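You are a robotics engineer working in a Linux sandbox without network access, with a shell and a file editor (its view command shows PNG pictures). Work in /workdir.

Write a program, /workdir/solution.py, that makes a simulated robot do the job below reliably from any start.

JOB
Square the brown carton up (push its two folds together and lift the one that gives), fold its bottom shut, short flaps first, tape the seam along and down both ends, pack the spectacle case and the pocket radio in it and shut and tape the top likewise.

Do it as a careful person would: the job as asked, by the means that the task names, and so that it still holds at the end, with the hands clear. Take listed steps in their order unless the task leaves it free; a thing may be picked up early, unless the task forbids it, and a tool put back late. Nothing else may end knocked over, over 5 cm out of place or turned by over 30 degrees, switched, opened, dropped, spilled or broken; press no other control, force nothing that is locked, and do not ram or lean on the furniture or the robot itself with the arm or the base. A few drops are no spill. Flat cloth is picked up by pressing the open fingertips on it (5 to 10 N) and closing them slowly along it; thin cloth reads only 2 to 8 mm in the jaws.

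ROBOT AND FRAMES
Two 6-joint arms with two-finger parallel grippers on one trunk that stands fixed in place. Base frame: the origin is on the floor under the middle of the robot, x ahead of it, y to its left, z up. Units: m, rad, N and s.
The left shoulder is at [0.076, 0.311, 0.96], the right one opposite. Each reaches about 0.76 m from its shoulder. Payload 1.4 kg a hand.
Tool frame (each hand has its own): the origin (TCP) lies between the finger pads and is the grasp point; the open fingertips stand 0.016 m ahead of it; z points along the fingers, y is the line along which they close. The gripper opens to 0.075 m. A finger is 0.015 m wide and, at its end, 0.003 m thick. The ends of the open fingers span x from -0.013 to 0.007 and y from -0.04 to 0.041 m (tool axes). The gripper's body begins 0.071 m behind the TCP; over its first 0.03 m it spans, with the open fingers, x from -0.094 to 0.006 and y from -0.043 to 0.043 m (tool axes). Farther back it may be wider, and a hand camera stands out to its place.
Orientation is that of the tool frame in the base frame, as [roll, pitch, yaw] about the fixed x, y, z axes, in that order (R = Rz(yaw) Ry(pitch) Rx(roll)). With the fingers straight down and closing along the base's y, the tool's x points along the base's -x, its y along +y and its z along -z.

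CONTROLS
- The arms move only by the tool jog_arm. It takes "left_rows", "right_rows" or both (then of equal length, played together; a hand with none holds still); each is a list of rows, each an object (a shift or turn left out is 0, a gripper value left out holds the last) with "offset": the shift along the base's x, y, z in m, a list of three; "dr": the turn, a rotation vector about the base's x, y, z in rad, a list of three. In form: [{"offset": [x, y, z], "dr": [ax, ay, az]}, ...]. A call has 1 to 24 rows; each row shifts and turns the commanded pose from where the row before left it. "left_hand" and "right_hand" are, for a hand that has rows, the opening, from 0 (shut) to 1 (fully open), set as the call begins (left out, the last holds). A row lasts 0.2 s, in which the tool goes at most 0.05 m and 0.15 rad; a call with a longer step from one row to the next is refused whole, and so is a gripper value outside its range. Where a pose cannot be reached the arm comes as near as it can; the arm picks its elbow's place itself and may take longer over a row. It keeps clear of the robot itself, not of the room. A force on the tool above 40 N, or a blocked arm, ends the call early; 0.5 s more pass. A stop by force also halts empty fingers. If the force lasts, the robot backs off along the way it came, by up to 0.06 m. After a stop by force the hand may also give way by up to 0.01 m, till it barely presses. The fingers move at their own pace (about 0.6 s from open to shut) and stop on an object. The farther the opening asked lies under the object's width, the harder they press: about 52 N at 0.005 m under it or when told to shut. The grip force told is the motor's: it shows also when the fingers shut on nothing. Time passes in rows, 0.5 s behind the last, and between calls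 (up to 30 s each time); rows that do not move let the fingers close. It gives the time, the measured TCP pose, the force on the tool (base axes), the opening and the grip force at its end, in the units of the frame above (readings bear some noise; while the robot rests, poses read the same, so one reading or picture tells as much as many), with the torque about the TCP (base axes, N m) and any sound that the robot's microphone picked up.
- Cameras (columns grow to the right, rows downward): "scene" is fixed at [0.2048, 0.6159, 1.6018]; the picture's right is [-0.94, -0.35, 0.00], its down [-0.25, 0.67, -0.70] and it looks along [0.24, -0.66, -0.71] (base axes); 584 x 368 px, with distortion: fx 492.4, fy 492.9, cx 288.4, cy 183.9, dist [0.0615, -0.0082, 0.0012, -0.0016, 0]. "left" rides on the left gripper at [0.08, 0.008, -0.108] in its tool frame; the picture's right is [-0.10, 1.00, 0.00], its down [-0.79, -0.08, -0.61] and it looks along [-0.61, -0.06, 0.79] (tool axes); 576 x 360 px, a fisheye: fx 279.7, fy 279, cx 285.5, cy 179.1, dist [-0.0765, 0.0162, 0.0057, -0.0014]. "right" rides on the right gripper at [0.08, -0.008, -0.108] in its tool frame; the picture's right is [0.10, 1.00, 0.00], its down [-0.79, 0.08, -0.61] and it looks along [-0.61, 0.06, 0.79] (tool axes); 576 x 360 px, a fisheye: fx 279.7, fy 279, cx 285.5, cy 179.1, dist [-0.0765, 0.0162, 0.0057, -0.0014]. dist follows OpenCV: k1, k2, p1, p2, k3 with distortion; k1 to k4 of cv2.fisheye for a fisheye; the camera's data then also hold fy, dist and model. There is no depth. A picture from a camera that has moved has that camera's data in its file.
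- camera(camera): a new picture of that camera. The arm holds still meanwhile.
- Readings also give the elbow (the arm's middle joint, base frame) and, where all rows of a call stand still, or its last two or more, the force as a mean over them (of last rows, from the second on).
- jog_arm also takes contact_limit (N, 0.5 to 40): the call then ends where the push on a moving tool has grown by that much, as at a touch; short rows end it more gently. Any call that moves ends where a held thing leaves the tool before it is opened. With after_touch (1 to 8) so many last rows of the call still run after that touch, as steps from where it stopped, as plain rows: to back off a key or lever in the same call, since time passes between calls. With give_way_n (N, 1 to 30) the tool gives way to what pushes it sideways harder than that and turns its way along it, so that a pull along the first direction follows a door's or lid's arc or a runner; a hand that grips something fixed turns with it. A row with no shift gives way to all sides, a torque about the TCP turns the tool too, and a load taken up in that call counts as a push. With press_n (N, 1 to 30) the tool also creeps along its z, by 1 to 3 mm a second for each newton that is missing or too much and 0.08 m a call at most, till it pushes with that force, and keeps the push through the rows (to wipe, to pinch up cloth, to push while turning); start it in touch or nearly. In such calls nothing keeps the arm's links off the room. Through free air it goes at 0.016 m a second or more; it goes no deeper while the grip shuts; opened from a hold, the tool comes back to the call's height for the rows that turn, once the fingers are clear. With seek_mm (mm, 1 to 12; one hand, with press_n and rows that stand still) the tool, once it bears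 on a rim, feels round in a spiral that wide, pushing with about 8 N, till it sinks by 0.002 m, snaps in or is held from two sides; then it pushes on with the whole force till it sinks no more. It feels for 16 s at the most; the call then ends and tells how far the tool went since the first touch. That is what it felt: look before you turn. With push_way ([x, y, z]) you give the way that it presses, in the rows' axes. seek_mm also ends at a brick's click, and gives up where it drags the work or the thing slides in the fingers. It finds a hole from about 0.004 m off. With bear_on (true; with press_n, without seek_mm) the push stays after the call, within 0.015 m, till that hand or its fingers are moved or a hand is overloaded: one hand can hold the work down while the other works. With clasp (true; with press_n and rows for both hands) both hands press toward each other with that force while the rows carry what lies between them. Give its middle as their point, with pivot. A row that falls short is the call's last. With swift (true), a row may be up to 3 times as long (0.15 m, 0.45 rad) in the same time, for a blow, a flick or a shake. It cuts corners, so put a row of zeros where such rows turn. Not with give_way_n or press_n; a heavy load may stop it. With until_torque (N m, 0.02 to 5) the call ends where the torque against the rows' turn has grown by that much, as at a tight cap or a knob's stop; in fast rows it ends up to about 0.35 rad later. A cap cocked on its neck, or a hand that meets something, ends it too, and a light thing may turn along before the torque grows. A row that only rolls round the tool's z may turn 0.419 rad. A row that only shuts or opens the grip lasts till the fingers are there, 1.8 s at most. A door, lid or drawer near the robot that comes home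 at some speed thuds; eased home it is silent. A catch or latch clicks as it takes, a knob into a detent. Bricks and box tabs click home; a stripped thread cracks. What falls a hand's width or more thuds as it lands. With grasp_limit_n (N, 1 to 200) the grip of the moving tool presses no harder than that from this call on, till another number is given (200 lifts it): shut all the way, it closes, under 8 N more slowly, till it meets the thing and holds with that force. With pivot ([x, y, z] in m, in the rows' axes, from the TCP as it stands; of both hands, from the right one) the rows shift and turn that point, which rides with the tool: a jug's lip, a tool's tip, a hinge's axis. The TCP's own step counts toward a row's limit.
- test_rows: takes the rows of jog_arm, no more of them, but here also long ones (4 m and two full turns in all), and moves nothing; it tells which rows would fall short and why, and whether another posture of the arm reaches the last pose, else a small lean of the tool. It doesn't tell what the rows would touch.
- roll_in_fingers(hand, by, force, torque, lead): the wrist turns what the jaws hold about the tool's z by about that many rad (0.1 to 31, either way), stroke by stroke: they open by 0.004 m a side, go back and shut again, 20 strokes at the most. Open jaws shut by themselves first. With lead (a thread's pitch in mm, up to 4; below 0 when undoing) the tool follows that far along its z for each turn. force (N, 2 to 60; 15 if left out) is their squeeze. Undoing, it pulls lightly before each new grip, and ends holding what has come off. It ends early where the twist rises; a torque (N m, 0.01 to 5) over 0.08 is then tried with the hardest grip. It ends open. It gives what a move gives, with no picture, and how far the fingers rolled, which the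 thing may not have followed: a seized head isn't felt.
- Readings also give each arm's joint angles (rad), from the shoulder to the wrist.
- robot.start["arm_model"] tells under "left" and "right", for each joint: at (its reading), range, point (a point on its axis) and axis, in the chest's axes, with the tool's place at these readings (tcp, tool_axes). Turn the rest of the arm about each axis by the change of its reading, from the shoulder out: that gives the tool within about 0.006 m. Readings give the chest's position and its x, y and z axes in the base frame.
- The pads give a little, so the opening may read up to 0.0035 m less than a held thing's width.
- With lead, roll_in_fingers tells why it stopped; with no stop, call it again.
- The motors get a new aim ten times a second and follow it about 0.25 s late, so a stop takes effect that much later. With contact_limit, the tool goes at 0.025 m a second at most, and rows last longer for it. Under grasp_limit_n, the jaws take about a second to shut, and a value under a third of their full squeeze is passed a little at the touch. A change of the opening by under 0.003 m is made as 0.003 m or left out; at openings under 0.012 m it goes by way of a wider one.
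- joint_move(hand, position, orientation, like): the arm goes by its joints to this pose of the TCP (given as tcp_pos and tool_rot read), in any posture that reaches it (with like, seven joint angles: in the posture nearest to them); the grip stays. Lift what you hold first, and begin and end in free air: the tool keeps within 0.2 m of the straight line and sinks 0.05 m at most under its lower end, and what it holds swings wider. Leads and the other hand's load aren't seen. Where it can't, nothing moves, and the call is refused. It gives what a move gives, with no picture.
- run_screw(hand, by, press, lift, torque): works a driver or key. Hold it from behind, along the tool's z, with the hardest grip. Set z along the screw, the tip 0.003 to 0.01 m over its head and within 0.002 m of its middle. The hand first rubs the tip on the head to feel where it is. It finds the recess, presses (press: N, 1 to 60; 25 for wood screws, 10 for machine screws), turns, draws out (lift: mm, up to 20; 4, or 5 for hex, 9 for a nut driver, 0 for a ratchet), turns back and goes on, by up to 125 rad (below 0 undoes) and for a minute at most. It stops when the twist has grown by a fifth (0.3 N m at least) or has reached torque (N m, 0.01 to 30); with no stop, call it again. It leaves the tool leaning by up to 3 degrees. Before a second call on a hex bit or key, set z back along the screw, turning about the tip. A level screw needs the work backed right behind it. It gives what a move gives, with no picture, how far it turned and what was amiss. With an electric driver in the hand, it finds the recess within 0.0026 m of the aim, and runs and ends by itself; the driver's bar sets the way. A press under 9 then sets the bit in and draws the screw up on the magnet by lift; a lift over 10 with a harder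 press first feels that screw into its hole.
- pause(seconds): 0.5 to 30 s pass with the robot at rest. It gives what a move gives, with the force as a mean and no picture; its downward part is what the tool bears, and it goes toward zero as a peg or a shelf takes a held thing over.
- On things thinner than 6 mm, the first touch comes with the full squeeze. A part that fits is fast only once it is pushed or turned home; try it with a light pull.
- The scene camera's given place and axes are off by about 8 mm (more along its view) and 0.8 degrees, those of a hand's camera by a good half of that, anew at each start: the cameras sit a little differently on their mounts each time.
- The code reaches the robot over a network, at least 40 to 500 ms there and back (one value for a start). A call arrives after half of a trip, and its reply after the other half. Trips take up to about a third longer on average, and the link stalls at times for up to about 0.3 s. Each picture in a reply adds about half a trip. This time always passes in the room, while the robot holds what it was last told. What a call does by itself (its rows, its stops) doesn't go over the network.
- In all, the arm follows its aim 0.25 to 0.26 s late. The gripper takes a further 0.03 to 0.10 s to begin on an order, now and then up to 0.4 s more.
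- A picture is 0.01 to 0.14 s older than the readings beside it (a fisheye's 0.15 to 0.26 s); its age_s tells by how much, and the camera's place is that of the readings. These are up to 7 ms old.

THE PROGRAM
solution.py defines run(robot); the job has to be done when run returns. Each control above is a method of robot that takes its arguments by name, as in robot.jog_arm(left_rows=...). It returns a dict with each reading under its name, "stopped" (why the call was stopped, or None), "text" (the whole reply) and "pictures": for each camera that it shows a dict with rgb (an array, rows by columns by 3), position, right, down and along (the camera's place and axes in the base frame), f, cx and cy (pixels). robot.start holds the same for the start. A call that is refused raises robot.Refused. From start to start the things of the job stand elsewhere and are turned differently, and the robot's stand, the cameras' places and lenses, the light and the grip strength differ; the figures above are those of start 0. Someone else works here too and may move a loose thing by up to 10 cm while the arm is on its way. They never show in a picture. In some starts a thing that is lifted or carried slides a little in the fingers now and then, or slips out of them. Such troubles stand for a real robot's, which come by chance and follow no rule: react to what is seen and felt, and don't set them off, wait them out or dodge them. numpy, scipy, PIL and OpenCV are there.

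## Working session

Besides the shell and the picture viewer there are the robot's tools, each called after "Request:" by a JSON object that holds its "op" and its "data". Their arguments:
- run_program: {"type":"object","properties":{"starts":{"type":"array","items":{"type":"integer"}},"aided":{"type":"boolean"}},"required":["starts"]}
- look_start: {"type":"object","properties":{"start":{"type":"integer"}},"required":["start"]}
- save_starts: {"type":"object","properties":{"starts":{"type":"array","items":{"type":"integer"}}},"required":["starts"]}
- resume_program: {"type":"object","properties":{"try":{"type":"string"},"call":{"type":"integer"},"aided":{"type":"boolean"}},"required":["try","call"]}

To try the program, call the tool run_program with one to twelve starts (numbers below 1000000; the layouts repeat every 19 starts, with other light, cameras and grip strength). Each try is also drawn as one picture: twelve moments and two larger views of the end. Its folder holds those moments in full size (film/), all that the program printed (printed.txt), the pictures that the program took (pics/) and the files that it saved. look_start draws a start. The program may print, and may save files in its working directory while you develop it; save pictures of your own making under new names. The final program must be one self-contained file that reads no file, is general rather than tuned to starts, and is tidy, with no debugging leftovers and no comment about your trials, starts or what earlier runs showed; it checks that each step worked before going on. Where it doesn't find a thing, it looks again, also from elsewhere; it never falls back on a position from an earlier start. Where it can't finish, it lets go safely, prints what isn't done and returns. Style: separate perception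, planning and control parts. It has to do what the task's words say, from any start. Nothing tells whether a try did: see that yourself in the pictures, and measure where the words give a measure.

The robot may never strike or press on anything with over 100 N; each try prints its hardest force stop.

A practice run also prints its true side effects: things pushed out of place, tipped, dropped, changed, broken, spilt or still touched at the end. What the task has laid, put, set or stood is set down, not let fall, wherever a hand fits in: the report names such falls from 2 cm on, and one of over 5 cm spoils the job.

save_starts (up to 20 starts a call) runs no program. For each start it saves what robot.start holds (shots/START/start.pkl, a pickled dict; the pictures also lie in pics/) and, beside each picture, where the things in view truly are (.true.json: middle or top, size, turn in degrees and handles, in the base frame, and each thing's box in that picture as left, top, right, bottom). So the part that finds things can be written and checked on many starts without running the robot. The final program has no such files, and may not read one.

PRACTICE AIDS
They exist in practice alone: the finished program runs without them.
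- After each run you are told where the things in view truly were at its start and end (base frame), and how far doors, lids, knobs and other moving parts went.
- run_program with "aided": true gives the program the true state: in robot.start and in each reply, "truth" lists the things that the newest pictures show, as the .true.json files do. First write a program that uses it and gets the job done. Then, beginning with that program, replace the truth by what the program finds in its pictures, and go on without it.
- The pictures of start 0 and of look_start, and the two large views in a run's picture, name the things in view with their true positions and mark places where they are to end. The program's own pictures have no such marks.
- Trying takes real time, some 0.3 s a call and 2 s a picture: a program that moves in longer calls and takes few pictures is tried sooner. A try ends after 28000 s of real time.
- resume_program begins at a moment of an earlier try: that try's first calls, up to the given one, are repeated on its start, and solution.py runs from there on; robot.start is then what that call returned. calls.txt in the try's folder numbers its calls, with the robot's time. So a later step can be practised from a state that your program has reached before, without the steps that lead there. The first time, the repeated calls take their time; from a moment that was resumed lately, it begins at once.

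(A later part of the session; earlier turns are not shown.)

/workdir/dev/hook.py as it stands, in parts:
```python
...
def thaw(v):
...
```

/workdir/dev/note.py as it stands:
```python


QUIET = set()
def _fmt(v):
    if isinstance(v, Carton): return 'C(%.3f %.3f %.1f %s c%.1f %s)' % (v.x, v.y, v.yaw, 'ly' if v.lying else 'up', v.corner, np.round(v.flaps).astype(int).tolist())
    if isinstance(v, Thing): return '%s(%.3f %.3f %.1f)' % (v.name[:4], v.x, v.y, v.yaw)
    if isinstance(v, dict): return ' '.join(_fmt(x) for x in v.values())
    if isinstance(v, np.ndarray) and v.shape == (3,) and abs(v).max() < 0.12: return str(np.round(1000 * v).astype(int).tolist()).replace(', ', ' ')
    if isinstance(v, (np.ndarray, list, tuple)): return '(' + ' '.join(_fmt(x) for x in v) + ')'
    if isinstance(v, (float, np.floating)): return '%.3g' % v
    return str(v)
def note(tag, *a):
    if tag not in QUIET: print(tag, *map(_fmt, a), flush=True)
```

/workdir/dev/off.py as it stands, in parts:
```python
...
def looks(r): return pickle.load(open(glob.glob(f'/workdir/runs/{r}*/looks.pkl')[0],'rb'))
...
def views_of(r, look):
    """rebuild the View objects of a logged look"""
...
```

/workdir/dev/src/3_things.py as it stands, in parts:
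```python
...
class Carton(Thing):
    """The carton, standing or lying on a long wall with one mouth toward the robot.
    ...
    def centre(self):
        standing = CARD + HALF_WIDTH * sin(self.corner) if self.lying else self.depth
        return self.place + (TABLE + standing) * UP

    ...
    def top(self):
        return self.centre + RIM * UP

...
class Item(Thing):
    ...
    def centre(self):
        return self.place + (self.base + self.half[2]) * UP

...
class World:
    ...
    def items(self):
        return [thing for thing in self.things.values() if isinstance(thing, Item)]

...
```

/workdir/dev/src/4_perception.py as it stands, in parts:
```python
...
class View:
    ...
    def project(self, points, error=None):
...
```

```bash
cd /workdir; ls runs/087_start45 | head -30; grep -n "roll\|TROUBLE\|STEP\|pressing\|steadying" runs/087_start45/detail.txt | sed -n '/taping the top/,$p' | cut -c1-220 | head -40
```

```text
calls.txt
detail.txt
film
film.png
looks.pkl
pics
printed.txt
solution.py
state_0.pkl
state_104.pkl
state_128.pkl
state_242.pkl
state_268.pkl
state_33.pkl
state_348.pkl
state_417.pkl
state_444.pkl
state_486.pkl
state_527.pkl
state_6.pkl
state_690.pkl
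358:STEP taping the top
364:pressing [-4 0 2]
365:roll (0.17 -0.02 80) [0 -1 17] [0 0 0] (-0 -1 -0) (4 3 -3) 
366:roll (0.155 -0.045 80) [-2 -3 3] [0 0 0] (-1 -0 -0) (0 -1 -3) 
367:roll (0.145 -0.045 80) [-1 -1 -3] [0 0 0] [0 0 0] (1 1 -4) 
368:roll (0.135 -0.045 80) [-1 0 -4] [0 0 0] [0 0 0] (2 1 -4) 
369:roll (0.125 -0.045 80 -2) [3 1 0] [3 0 0] [0 0 0] (4 1 -4) 
370:roll (0.125 -0.045 80 -3.5) [-1 1 0] [2 0 0] [0 0 0] (5 -1 -5) rip
371:roll (0.125 -0.045 80 -4.5) [-1 1 -1] [0 0 0] [0 0 0] (2 -2 -4) 
372:roll (0.125 -0.035 80 -4.5 1) [1 3 3] [1 0 0] (0 -1 0) (4 1 -6) rip
373:roll (0.125 -0.022 80 -4.5 1) [-1 4 1] [0 0 0] (1 -0 1) (5 1 -6) 
374:roll (0.125 -0.01 80 -4.5 1) [0 2 2] [1 0 0] [0 0 0] (5 1 -5) rip
375:roll (0.1 0.012 80 -1 -4) [22 -10 -5] [1 0 -5] (-1 -2 -3) (5 2 -1) rip
376:roll (0.085 0.012 79 -1 -6) [36 -9 -2] [1 0 -8] (-1 -4 -4) (6 1 -0) 
377:roll (0.07 0.012 79 -1 -6) [45 -8 0] [1 0 -8] (-0 -5 -4) (10 1 -2) 
378:steadying 0.217 (-0.0567 0.0511 -44.2 55.9 56.6)
379:roll (0.06 0.012 70 -1 -7) [-91 -53 -64] [1 0 -16] (-11 14 3) (2 1 -5) 
380:roll (0.045 0.012 61 -1 -7) [-57 -51 -74] [1 0 -24] (-11 9 2) (1 1 -3) 
381:roll (0.03 0.012 52 -1 -7) [-22 -50 -65] [1 0 -25] (-10 4 0) (1 1 -3) 
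382:roll (0.005 0.012 45 -1 -7) [2 -43 -50] [1 0 -25] (-9 0 -1) (1 -2 -3) 
383:roll (-0.02 0.012 40 -1 -7) [3 -35 -43] [1 0 -25] (-7 0 -1) (-0 2 -5) 
384:roll (-0.045 0.012 37 -1 -7) [5 -27 -38] [1 0 -25] (-6 -0 -1) (3 -2 -2) 
385:roll (-0.07 0.012 35 -1 -7) [3 -20 -36] [1 0 -25] (-5 0 -0) (2 -2 -2) 
386:roll (-0.088 0.012 33 -1 -5) [5 -10 -19] [1 0 -25] (-2 -1 -0) (3 -1 -2) 
387:roll (-0.11 0.012 30 -1 -2) [-1 3 -4] [1 0 -25] (0 -1 1) (2 -1 -3) 
388:roll (-0.131 -0.014 28 0 -1) [16 0 23] [1 0 -25] (2 -3 -2) (2 -1 0) 
389:roll (-0.131 -0.014 28 0 -1) [10 -3 30] [-7 0 -25] (0 -2 -2) (1 -1 0) 
390:roll (-0.131 -0.014 28 0 -1) [7 -3 28] [-15 0 -25] (-1 -2 -1) (2 -1 2) 
391:#754 TROUBLE ['seal', 'tape', 'end_tape']
394:pressing [-14 -4 0]
395:roll (0.17 -0.02 80) [-7 0 12] [0 0 0] (-0 0 -1) (0 0 -3) 
396:roll (0.155 -0.045 80) [-1 -2 3] [0 0 0] [0 0 0] (-0 0 -4) 
397:roll (0.145 -0.045 80) [-1 2 2] [0 0 0] [0 0 0] (1 0 -4) 
398:roll (0.135 -0.045 80) [4 -1 -1] [0 0 0] [0 0 0] (0 -1 -3) 
399:roll (0.125 -0.045 80 -2) [11 0 0] [8 0 0] (-0 -1 -1) (4 -1 -6) rip
400:roll (0.125 -0.045 80 -3.5) [2 1 -1] [10 0 0] (-0 -0 1) (3 0 -4) 
401:roll (0.125 -0.045 80 -4.5) [-1 1 0] [9 0 0] (-0 0 1) (5 1 -4) 
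402:roll (0.125 -0.035 80 -4.5 1) [0 3 1] [9 0 0] (1 0 0) (4 2 -6) snap, rip
403:roll (0.125 -0.022 80 -4.5 1) [0 4 2] [10 0 0] (1 -0 -0) (5 -2 -5) 
404:roll (0.155 -0.022 80) [-4 -4 -4] [10 0 0] (-1 1 -1) (-0 0 -5) 
```

```bash
cd /workdir; for f in runs/08[257]_start*/detail.txt; do echo $f | cut -c6-17; grep -A2 "^roll (0.1 0.012" $f | grep -v '^--' | awk '{printf "%s %s %s  ", $7,$8,$9; if (NR%3==0) printf "\n"}'; done; sed -n '718,740p' runs/087_start45/calls.txt | cut -c1-140; sed -n '/^class Gun/,/^class Held/p' dev/src/3_things.py; grep -n "^TAPING" -B1 -A3 dev/src/5_planning.py; sed -n 340,363p runs/087_start45/detail.txt | cut -c1-200
```

```text
082_start19/
[-13 -3 -4]  [-4 -3 -1]  [4 1 1]  
[-14 -8 -8]  [-3 0 -1]  [5 3 0]  
082_start23/
[-12 -3 -3]  [-2 -1 -1]  [4 2 1]  
[-13 -5 -2]  [-1 0 -1]  [3 2 1]  
082_start24/
[-15 -1 -5]  [-2 1 -1]  [5 2 0]  
[-8 -2 -2]  [-1 -3 -1]  [4 -1 0]  
082_start25/
[-9 1 0]  [-3 -2 -1]  [4 0 0]  
[-7 -5 -3]  [1 -2 0]  [3 1 0]  
085_start26/
085_start27/
[-10 -1 -4]  [-1 -1 0]  [3 2 0]  
[-13 -4 -7]  [-1 0 0]  [4 2 0]  
085_start29/
085_start30/
[-8 0 1]  [-3 -1 -1]  [2 0 0]  
[-12 -5 -6]  [-2 0 -1]  [7 -1 1]  
085_start31/
[-12 -4 -4]  [-2 -2 0]  [5 2 0]  
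[-11 -3 -6]  [-1 -1 0]  [5 0 0]  
085_start32/
[-12 -5 -4]  [-3 -3 0]  [5 1 0]  
[-6 1 2]  [-1 -3 -1]  [2 0 0]  
087_start33/
[-19 -4 -9]  [-5 -2 -1]  [7 3 0]  
[-15 -7 -8]  [-3 1 -1]  [8 2 1]  
087_start34/
[-22 -5 -10]  [-12 0 -2]  [2 2 1]  
087_start36/
[-12 -5 -7]  [-1 -1 0]  [8 2 0]  
[-10 -1 -3]  [1 -3 0]  [4 -1 0]  
087_start37/
[-11 -2 -2]  [-2 -2 0]  [4 2 0]  
[-14 -6 -5]  [-2 -1 -1]  [5 1 0]  
087_start45/
[-13 -3 -3]  [-4 -2 0]  [6 1 0]  
[22 -10 -5]  [36 -9 -2]  [45 -8 0]  
087_start48/
[-14 -3 -5]  [-1 0 0]  [5 1 0]  
718 1138.0 s jog_arm
719 1139.0 s jog_arm
720 1140.0 s jog_arm
721 1141.5 s jog_arm
722 1143.3 s jog_arm
723 1145.0 s jog_arm
724 1145.8 s jog_arm
725 1147.4 s jog_arm
726 1148.7 s jog_arm
727 1149.7 s jog_arm
728 1150.7 s jog_arm
729 1152.4 s jog_arm
730 1153.6 s jog_arm
731 1154.9 s jog_arm
732 1156.3 s jog_arm
733 1157.6 s jog_arm
734 1158.8 s jog_arm
735 1161.8 s jog_arm
736 1163.7 s jog_arm
737 1165.3 s jog_arm
738 1167.8 s jog_arm
739 1172.2 s jog_arm
740 1174.3 s jog_arm
class Gun(Thing):
    """The tape gun on its side. Its origin is where it is gripped, its x axis runs along the handle to the roller."""
    name, colour, rounding, width = 'tape gun', 'warm', 0.001, 0.022

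    HEIGHT, WEIGHT, SQUEEZE = 0.021, 5.0, 200
    ROLL, ROLL_RADIUS = np.array([0.111, 0.027, 0.009]), 0.053
    ROLLER, ROLLER_RADIUS = np.array([0.216, -0.032, 0.008]), 0.012
    MASS_CENTRE, HUB, roaming = np.array([0.085, 0.018, 0.008]), ROLL, (0.15, 0.15, 180)
    HANDLE = span((-0.079, -0.011, -0.007), (0.043, 0.011, 0.023))
    RUN = Box(np.array([0.184, 0.003, 0.008]), yawed(-62), np.array([0.054, 0.0012, 0.024]))

    @property
    def centre(self):
        return self.place + (TABLE + self.HEIGHT) * UP

    @classmethod
    def own_parts(cls):
        """The handle, the tape's run to the roller, and the roll as a twelve-sided prism."""
        half = np.array([cls.ROLL_RADIUS * 0.983, cls.ROLL_RADIUS * 0.263 + 0.002, 0.026])
        return [cls.HANDLE, cls.RUN] + [Box(cls.ROLL, yawed(a), half) for a in range(0, 180, 30)]

    @classmethod
    def own_spheres(cls):
        spheres = [(x, 0, z, 0.014) for x in (-0.068, -0.035, 0, 0.035) for z in (-0.004, 0.02)]
        spheres += [(*(cls.ROLL + 0.028 * heading(a)), 0.031) for a in range(0, 360, 60)]
        nose = ((0.216, -0.032), (0.193, -0.012), (0.17, -0.002))
        return np.array(spheres + [(x, y, z, 0.013) for x, y in nose for z in (-0.009, 0.025)])

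    def parts(self):
        return placed(self.own_parts(), self.centre, self.axes)

    def probes(self):
        top = self.ROLL + (TABLE + self.HEIGHT + 0.026) * UP
        circle = np.array([heading(a) for a in range(0, 360, 30)])
        handle = lattice(np.linspace(-0.072, 0.036, 8), (-0.005, 0.005), TABLE + self.HEIGHT + 0.018)
        return [(np.vstack([handle, top + 0.022 * circle]), 'red'), (top + 0.044 * circle, 'brown')]

    def hull(self):
        body = [self.HANDLE, Box(self.ROLL, np.eye(3), np.array([0.05, 0.05, 0.029])),
                span((0.14, -0.044, -0.021), (0.228, 0.01, 0.035))]
        return placed(body, self.centre, self.axes)


class Held:
411-CARRYINGS = [Grasp(Gun, np.array([ahead, 0, 0]), tool(0, tilt)) for ahead, tilt in ((0, 20), (0.012, 31), (0.02, 41))]
412:TAPING = Grasp(Gun, np.array([0.028, 0, 0.002]), tool(0, 14, 180))
413-RIM_PINCHES = [Grasp(Tray, np.array([along, across, 0.014]), tool(turn, tilt)) for along in (-0.108, 0.108)
414-               for across in (-0.04, 0.04) for turn in (-90, 90) for tilt in (10, 18, 26, 34)]
415-
clasp 0.5 0.113 [-3 -5 1] [0 -3 10]
clasp 1 0.113 [0 -3 1] [0 -3 7]
clasp 1 0.113 [0 -3 1] [1 -2 4]
  #667 look ok 0.85/3.6,0.85/3.6 C(0.492 -0.093 -44.1 up c90.5 [93, 90, 29, 28]) ERR -4 0 z0.782 y0.9 t90 c=87 b:90/90/90/90 t:96/88/28/30
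attitude left 1.32 (1.24 -0.538 0.237)
attitude right 1.32 [0 0 0]
strokes ((3 -0.003 90 0) (2 0.003 90 0)) (1.32 1.32)
  #673 look ok 0.84/3.7 C(0.493 -0.092 -45.3 up c90.5 [93, 90, 28, 28]) ERR -3 1 z0.782 y-0.3 t90 c=87 b:-/90/-/90 t:96/88/28/30
fold 0 -0.14 [-3 4 -10] [0 -1 -2] (2.4 1.8 1.2) (-0.3 -1.5 0.6)
fold 10.4 0.679 [-1 3 -8] [-2 -2 -3] (7.7 0.5 1.1) (-2.8 -1.1 1.7)
fold 20.8 -0.278 [1 5 -8] [-4 -3 -5] (4.8 2.6 3.6) (-3.8 -1.7 2.7)
fold 31.2 0.603 [3 7 -6] [-8 -5 -5] (3.6 3 4.8) (-5.3 -4.6 5.1)
fold 41.6 1.21 [4 8 -2] [-11 -5 -5] (1 4.4 4.8) (-4.8 -4.8 4.8)
fold 52 0.497 [5 6 -1] [-8 0 -2] (5.9 3.1 4.1) (-3.6 -2.2 4.7)
fold 62.4 2.53 [-7 -8 -1] [2 4 3] (-3.3 1.8 5.7) (-0.7 -0.4 4.2)
fold 64.4 2.43 [-6 -7 0] [2 4 2] (-0.9 -0.1 4.6) (0.3 0.3 4.4)
peek held
  #690 look ok 0.91/3.7,0.91/3.7 C(0.493 -0.090 -45.2 up c90.6 [93, 89, 49, 52]) ERR -2 3 z0.782 y0.0 t90 c=87 b:-/90/-/90 t:96/89/52/51
STEP taping the top
#690 t=1093 taping the top
place taping_place 0.514 (0.502 -0.0786 -38.8) 0.105
  #695 look ok 0.64/4.6 0.64/4.6 tape(0.444 -0.603 38.8) ERR -6 -7 z0.764 y-0.2 t0 
gap 0.0217
  #717 look ok 0.84/4.1 C(0.493 -0.089 -44.6 up c90.6 [93, 88, 49, 53]) ERR -2 4 z0.782 y0.6 t90 c=87 b:-/90/-/- t:96/89/52/51
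```

```bash
cd /workdir; cat > solution.py <<'E'
import numpy as np
from PIL import Image
def run(robot):
    robot.pause(seconds=0.5)
    T={}
    for c in ('scene','left','right'):
        r=robot.camera(camera=c); Image.fromarray(r['pictures'][c]['rgb']).save(f'x_{c}.png')
        T.update({t['name']:t for t in r.get('truth',[])})
    for n,t in T.items():
        if 'carton' in n or 'gun' in n or 'tape' in n: print(n,{k:v for k,v in t.items() if k in('centre','yaw','tilt','now')})
    print(r['right_tcp_pos'],r['right_tool_rot'],r['right_force'],r['left_tcp_pos'])
E
```

```text
(no output)
```

Request:
{"op": "resume_program", "data": {"try": "087_start45", "call": 737, "aided": true}}

```text
start 45: the program crashed; ended at 1167 s after 4 calls; force stops 0; side effects: found tray was pushed out of place; carton back top is still touched; carton front top is still touched; tape gun is still touched; picture: runs/094_start45/film.png
truly, at the start (base frame, m): brown carton middle [0.471, -0.179, 0.737], turned -89.0 degrees; spectacle case middle [0.583, 0.137, 0.757], turned -141.0 degrees; brown carton inside top [0.431, -0.18, 0.813], turned -89.0 degrees; pocket radio middle [0.518, 0.088, 0.77], turned -55.0 degrees; brown carton front bottom flap middle [0.387, -0.18, 0.737], turned to 0.0 degrees (shut 90.0, open 0.0); brown carton back bottom flap middle [0.39, -0.33, 0.746], turned to 0.0 degrees (shut 90.0, open 0.0); brown carton left bottom flap middle [0.39, -0.145, 0.743], turned to 0.0 degrees (shut 90.0, open 0.0); brown carton right bottom flap middle [0.394, -0.365, 0.739], turned to -0.0 degrees (shut 90.0, open 0.0); brown carton back wall middle [0.474, -0.329, 0.746], turned to 178.0 degrees (shut 90.0, open 0.0); brown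 carton left wall middle [0.47, -0.144, 0.743], turned to 2.0 degrees (shut 90.0, open 0.0); brown carton right wall middle [0.474, -0.364, 0.739], turned to 2.0 degrees (shut 90.0, open 0.0); brown carton front top flap middle [0.555, -0.177, 0.737], turned to 0.0 degrees (shut 90.0, open 0.0); brown carton left top flap middle [0.55, -0.142, 0.743], turned to 0.0 degrees (shut 90.0, open 0.0); brown carton back top flap middle [0.557, -0.327, 0.746], turned to 0.0 degrees (shut 90.0, open 0.0); brown carton right top flap middle [0.554, -0.362, 0.739], turned to -0.0 degrees (shut 90.0, open 0.0)
truly, at the end (base frame, m): brown carton middle [0.547, -0.037, 0.782], turned -45.0 degrees; brown carton left top flap middle [0.444, -0.04, 0.82], turned to 96.0 degrees (shut 90.0, open 0.0); brown carton front top flap middle [0.52, -0.064, 0.83], turned to 87.1 degrees (shut 90.0, open 0.0); brown carton back top flap middle [0.47, -0.123, 0.829], turned to 88.1 degrees (shut 90.0, open 0.0); red tape gun middle [0.576, -0.19, 0.984], turned -51.0 degrees; brown carton left wall middle [0.416, -0.014, 0.782], turned to 87.4 degrees (shut 90.0, open 0.0); brown carton back wall middle [0.443, -0.15, 0.782], turned to 92.6 degrees (shut 90.0, open 0.0); brown carton right top flap middle [0.546, -0.147, 0.824], turned to 89.6 degrees (shut 90.0, open 0.0); brown carton back bottom flap middle [0.47, -0.123, 0.737], turned to 90.0 degrees (shut 90.0, open 0.0); brown carton right wall middle [0.574, -0.173, 0.782], turned to 87.4 degrees (shut 90.0, open 0.0); lost property tray middle [0.533, 0.199, 0.742], turned -148.0 degrees; carton leaflet middle [0.777, -0.262, 0.868], turned -85.0 degrees
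truly, parts that move: brown carton front bottom flap turns from 90 (shut) to 0 (open) degrees: 0 at the start, -2.3 to 90.5 on the way, 90 at the end; brown carton back bottom flap turns from 90 (shut) to 0 (open) degrees: 0 at the start, -9 to 90.5 on the way, 90 at the end; brown carton left bottom flap turns from 90 (shut) to 0 (open) degrees: 0 at the start, 0 to 159.8 on the way, 89.7 at the end; brown carton right bottom flap turns from 90 (shut) to 0 (open) degrees: -0 at the start, -0 to 159.5 on the way, 89.7 at the end; brown carton back wall turns from 90 (shut) to 0 (open) degrees: 178 at the start, 45 to 178 on the way, 92.6 at the end; brown carton left wall turns from 90 (shut) to 0 (open) degrees: 2 at the start, 2 to 135 on the way, 87.4 at the end; brown carton right wall turns from 90 (shut) to 0 (open) degrees: 2 at the start, 2 to 135 on the way, 87.4 at the end; brown carton front top flap turns from 90 (shut) to 0 (open) degrees: 0 at the start, -8 to 89.9 on the way, 87.1 at the end
brown carton {'centre': [0.547, -0.037, 0.782], 'yaw': -45.0, 'tilt': 90}
brown carton inside {'yaw': -45.0}
brown carton left top flap {'centre': [0.444, -0.04, 0.82], 'now': 96.0}
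brown carton front top flap {'centre': [0.52, -0.064, 0.83], 'now': 87.1}
brown carton back top flap {'centre': [0.47, -0.123, 0.829], 'now': 88.1}
red tape gun {'centre': [0.576, -0.19, 0.984], 'yaw': -51.0, 'tilt': 90}
brown carton left wall {'centre': [0.416, -0.014, 0.782], 'now': 87.4}
brown carton back wall {'centre': [0.443, -0.15, 0.782], 'now': 92.6}
brown carton left bottom flap {'centre': [0.444, -0.04, 0.74], 'now': 89.7}
brown carton right top flap {'centre': [0.546, -0.147, 0.824], 'now': 89.6}
brown carton front bottom flap {'centre': [0.52, -0.064, 0.737], 'now': 90.0}
brown carton back bottom flap {'centre': [0.47, -0.123, 0.737], 'now': 90.0}
brown carton right wall {'centre': [0.574, -0.173, 0.782], 'now': 87.4}
carton leaflet {'centre': [0.777, -0.262, 0.868], 'yaw': -85.0, 'tilt': 0}
Traceback (most recent call last):
  File "solution.py", line 11, in run
    print(r['right_tcp_pos'],r['right_tool_rot'],r['right_force'],r['left_tcp_pos'])
          ~^^^^^^^^^^^^^^^^^
KeyError: 'right_tcp_pos'
```

```bash
cd /workdir; ls runs/094_start45; python - <<'E'
from PIL import Image
ims=[Image.open(f'runs/094_start45/x_{c}.png') for c in ('scene','left','right')]
s=ims[0].crop((170,40,462,224)).resize((876,552),Image.LANCZOS)
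W=Image.new('RGB',(876+576,720)); W.paste(s,(0,0)); W.paste(ims[1],(876,0)); W.paste(ims[2],(876,360)); W.save('/tmp/v.png')
E
```

```text
calls.txt
film
film.png
pics
printed.txt
solution.py
x_left.png
x_right.png
x_scene.png
```

View /tmp/v.png

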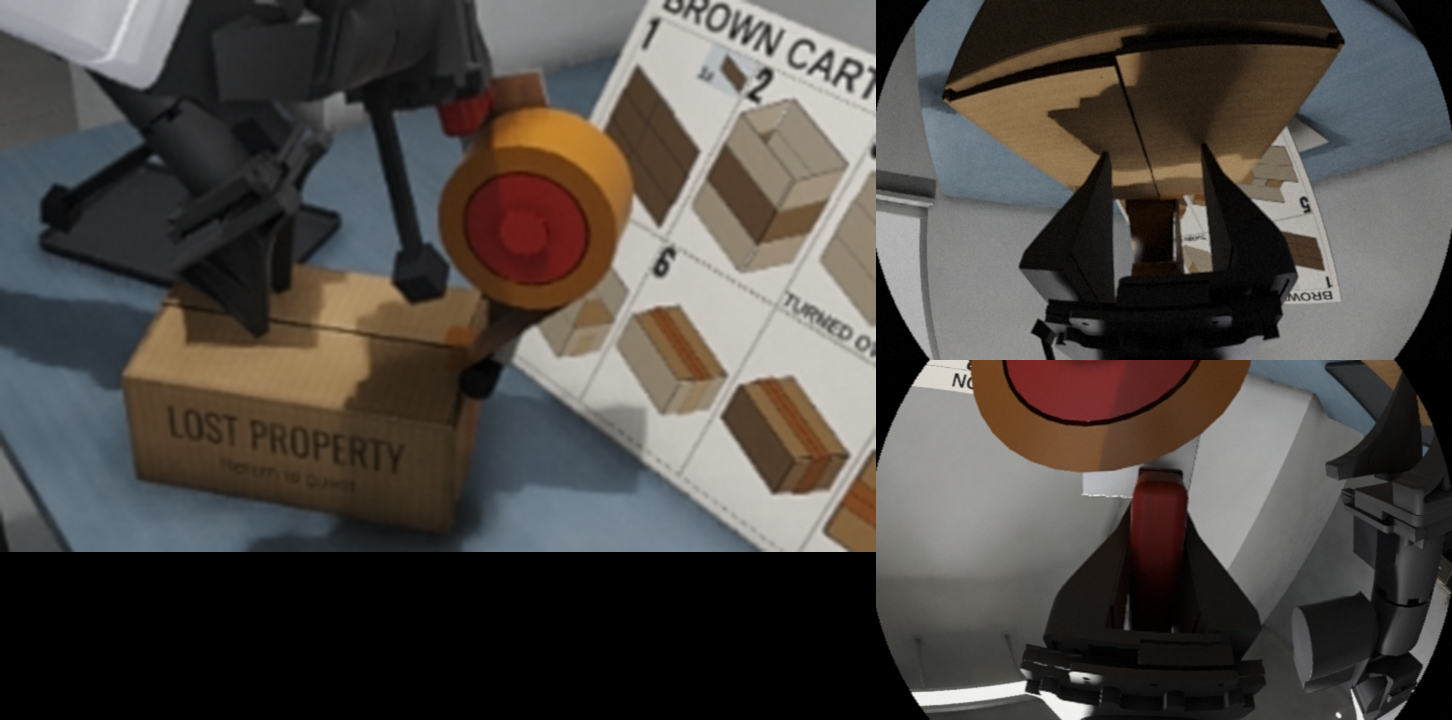

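```bash
cd /workdir; sed -n '/^def taped_spots/,/^$/p' dev/src/4_perception.py; grep -h "taped" runs/08[257]_start*/printed.txt | grep -o "taped [Tx.]*$" | sort | uniq -c; cat dev/ed.py
```

```text
def taped_spots(views, carton):
    """For spots along a shut carton's seam: whether they are in view, and whether tape lies on both flaps there."""
    own = lattice(np.linspace(-0.098, 0.098, 11), (-0.058, 0.058, -0.007, 0.007), RIM)
    points, seen, taped = (carton.centre + own @ carton.axes.T).reshape(-1, 4, 3), False, False
    for view in views:
        pixels = view.project(points)
        warmth = view.shade('warmth', pixels)
        open_view = ((view.shade('brown', pixels) > 0.3) & (view.shade('clear', pixels) > 0.5)).all(1)
        open_view &= unit(view.place - points[:, 0])[:, 2] > 0.3
        seen, taped = seen | open_view, taped | open_view & (warmth[:, 2:].min(1) - warmth[:, :2].mean(1) > 0.2)
    return seen, taped

      1 taped TTTTTTTTT.T
     29 taped TTTTTTTTTTT
import re,glob
def F(k): return glob.glob('/workdir/dev/src/%d_*.py'%k)[0]
def sub(k,a,b,n=1):
    f=F(k); s=open(f).read(); assert a in s,(f,a); open(f,'w').write(s.replace(a,b,n))
def put(k,head,text):
    """replace the def/class starting with head (incl. indentation) by text"""
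    f=F(k); L=open(f).read().split('\n'); i=[n for n,l in enumerate(L) if l.startswith(head)]; assert len(i)==1,(head,i); i=i[0]
    ind=len(head)-len(head.lstrip()); j=i+1
    while j<len(L) and (not L[j].strip() or len(L[j])-len(L[j].lstrip())>ind): j+=1
    while not L[j-1].strip(): j-=1
    new=text.strip('\n').split('\n') if text.strip() else []
    if not new:
        while j<len(L) and not L[j].strip(): j+=1
    open(f,'w').write('\n'.join(L[:i]+new+L[j:]))
def before(k,head,text):
    f=F(k); s=open(f).read(); assert s.count('\n'+head)==1,(head,s.count('\n'+head))
    open(f,'w').write(s.replace('\n'+head,'\n'+text.strip('\n')+('\n\n' if head.startswith(' ') else '\n\n\n')+head))
```

```bash
cd /workdir; grep -n "STEP\|look" runs/087_start34/detail.txt | sed -n '/taping the bottom/,/turning/p' | cut -c1-100; ls runs/087_start34/pics | wc -l; cat dev/off.py | head -40
```

```text
144:STEP taping the bottom
147:  #281 look ok 0.70/5.4 0.76/5.3 tape(0.432 -0.632 34.5) ERR 2 -5 z0.764 y-0.5 t0 
149:  #298 look ok 0.83/4.7 C(0.472 -0.109 -35.7 up c87.3 [91, 87, 51, 49]) ERR 2 -1 z0.856 y-0.5 t9
185:  #358 look ok 0.92/4.3,0.92/4.2 C(0.483 -0.111 -30.5 up c88.2 [90, 90, 81, 83]) ERR 2 -2 z0.856
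186:STEP turning the carton over
328
# offline: all src + hook helpers
import sys,glob,pickle,json,time
OFFLINE=1
for f in sorted(glob.glob('/workdir/dev/src/*.py'))+['/workdir/dev/note.py','/workdir/dev/hook.py']: exec(compile(open(f).read(),f,'exec'))
def looks(r): return pickle.load(open(glob.glob(f'/workdir/runs/{r}*/looks.pkl')[0],'rb'))
def state(r,c): return thaw(pickle.load(open(glob.glob(f'/workdir/runs/{r}*/state_{c}.pkl')[0],'rb')))
from PIL import Image
def views_of(r, look):
    """rebuild the View objects of a logged look"""
    d = glob.glob(f'/workdir/runs/{r}*/')[0]; files = sorted(glob.glob(d + 'pics/*.png'), key=lambda f: int(os.path.basename(f).split('_')[0]))
    calls = [l.split() for l in open(d + 'calls.txt') if l.strip().endswith('camera')]; calls = [int(c[0]) for c in calls]
    files = [f for f in files if int(os.path.basename(f).split('_')[0]) > 0]
    of = dict(zip(calls[::-1], files[::-1])); cal = thaw(look['cal']); out = []
    for raw in look['views']:
        f = of[raw['call']] if raw['call'] else d + 'pics/000_%s.png' % raw['name']
        assert raw['name'] in f, (f, raw['name'], raw['call'])
        pic = dict(raw['lens'], rgb=np.array(Image.open(f).convert('RGB'))); J = {h: read_joints(raw['reading'], h) for h in HANDS}
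        v = View(raw['name'], pic, J.get(raw['name']), np.vstack([ARMS[h].spheres(J[h], raw['shapes'][h]) for h in HANDS]), raw['tint']); v.raw = raw; v.file = f
        out.append(cal.correct(v))
    return out, cal
def cal_pose(cal, reading, hand):
    o, s = cal.offsets(hand); t, a = ARMS[hand].pose(read_joints(reading, hand) + o); return t + s, a
def draw(view, things, scale=2, screens=(), reach=4):
    I = cv2.resize(view.lens['rgb'][..., ::-1], None, fx=scale, fy=scale, interpolation=cv2.INTER_CUBIC)
    for th, col in zip(things, ((255, 255, 0), (255, 0, 255), (0, 255, 255))):
        B = th.parts(); m = edge_marks(B)
        for p in view.project(mark_points(B, *m[:2])):
            if abs(p).max() < 2000: cv2.circle(I, tuple(np.round(scale * (p + .5) - .5).astype(int)), 0, col)
    if things and reach:
        for p in match_outline(view, things[0], edge_marks(core_of(things[0])), list(screens), reach).pixels: cv2.circle(I, tuple(np.round(scale * (p + .5) - .5).astype(int)), 1, (0, 255, 0))
    return I
```

```bash
cd /workdir; cat > /tmp/a.py <<'E'
exec(open('/workdir/dev/off.py').read())
L=[l for l in looks('087_start34') if l['call']==358][0]
V,cal=views_of('087_start34',L)
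C=Carton(0.483,-0.111,-30.5,lying=False)
out=[]
for v in V:
    p=v.project(C.top[None])[0]; x,y=int(p[0]),int(p[1])
    im=Image.fromarray(v.lens['rgb']).crop((x-110,y-80,x+110,y+90)).resize((550,425),Image.LANCZOS); out.append(np.array(im))
Image.fromarray(np.hstack(out)).save('/tmp/v.png')
E
python /tmp/a.py
```

```text
(no output)
```

View /tmp/v.png

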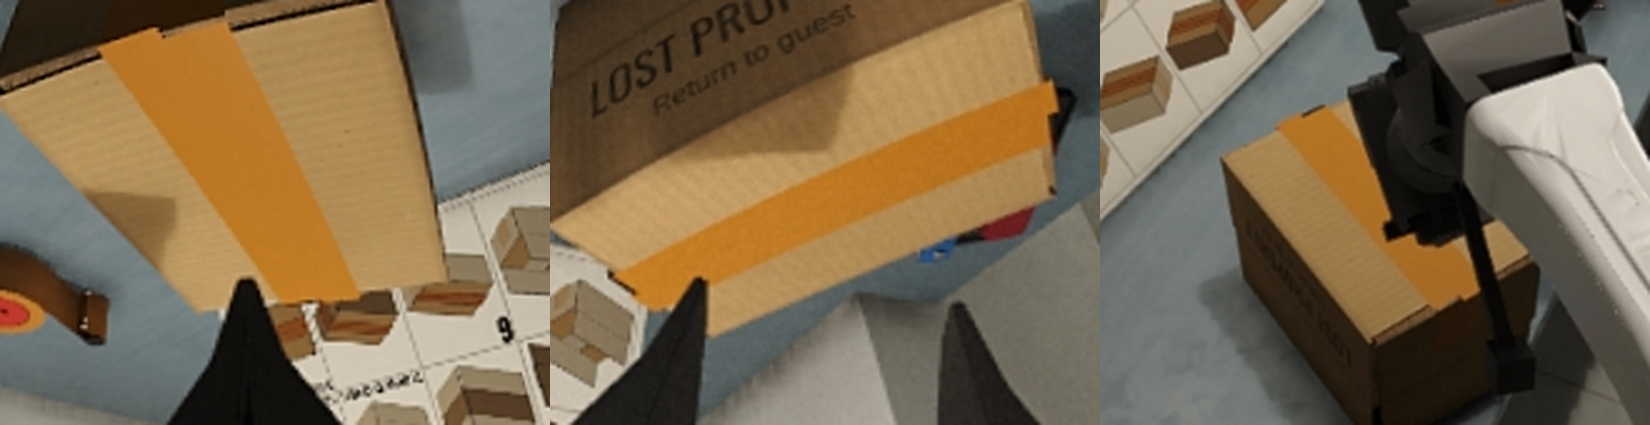

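```bash
cd /workdir; cat > /tmp/a.py <<'E'
exec(open('/workdir/dev/off.py').read())
out=[]
LL=[l for l in looks('087_start34') if 350<l['call']<400]
print([(l['call'],l['by']) for l in LL])
for L in LL[:3]:
  V,cal=views_of('087_start34',L)
  C=thaw(L['world']).carton
  row=[]
  for v in V:
    p=v.project(C.centre[None])[0]; x,y=int(p[0]),int(p[1])
    im=Image.fromarray(v.lens['rgb']).crop((x-120,y-90,x+120,y+90)).resize((400,300),Image.LANCZOS); row.append((255*(np.array(im)/255)**0.5).astype(np.uint8))
  out.append(np.hstack(row))
Image.fromarray(np.vstack(out)).save('/tmp/v.png')
E
python /tmp/a.py
```

```text
[(358, ['is_taped', 'seal', 'persist']), (365, ['approach', 'clasp', 'shift']), (379, ['check', 'move_carton', 'turn_over']), (386, ['approach', 'clasp', 'tip_over'])]
```

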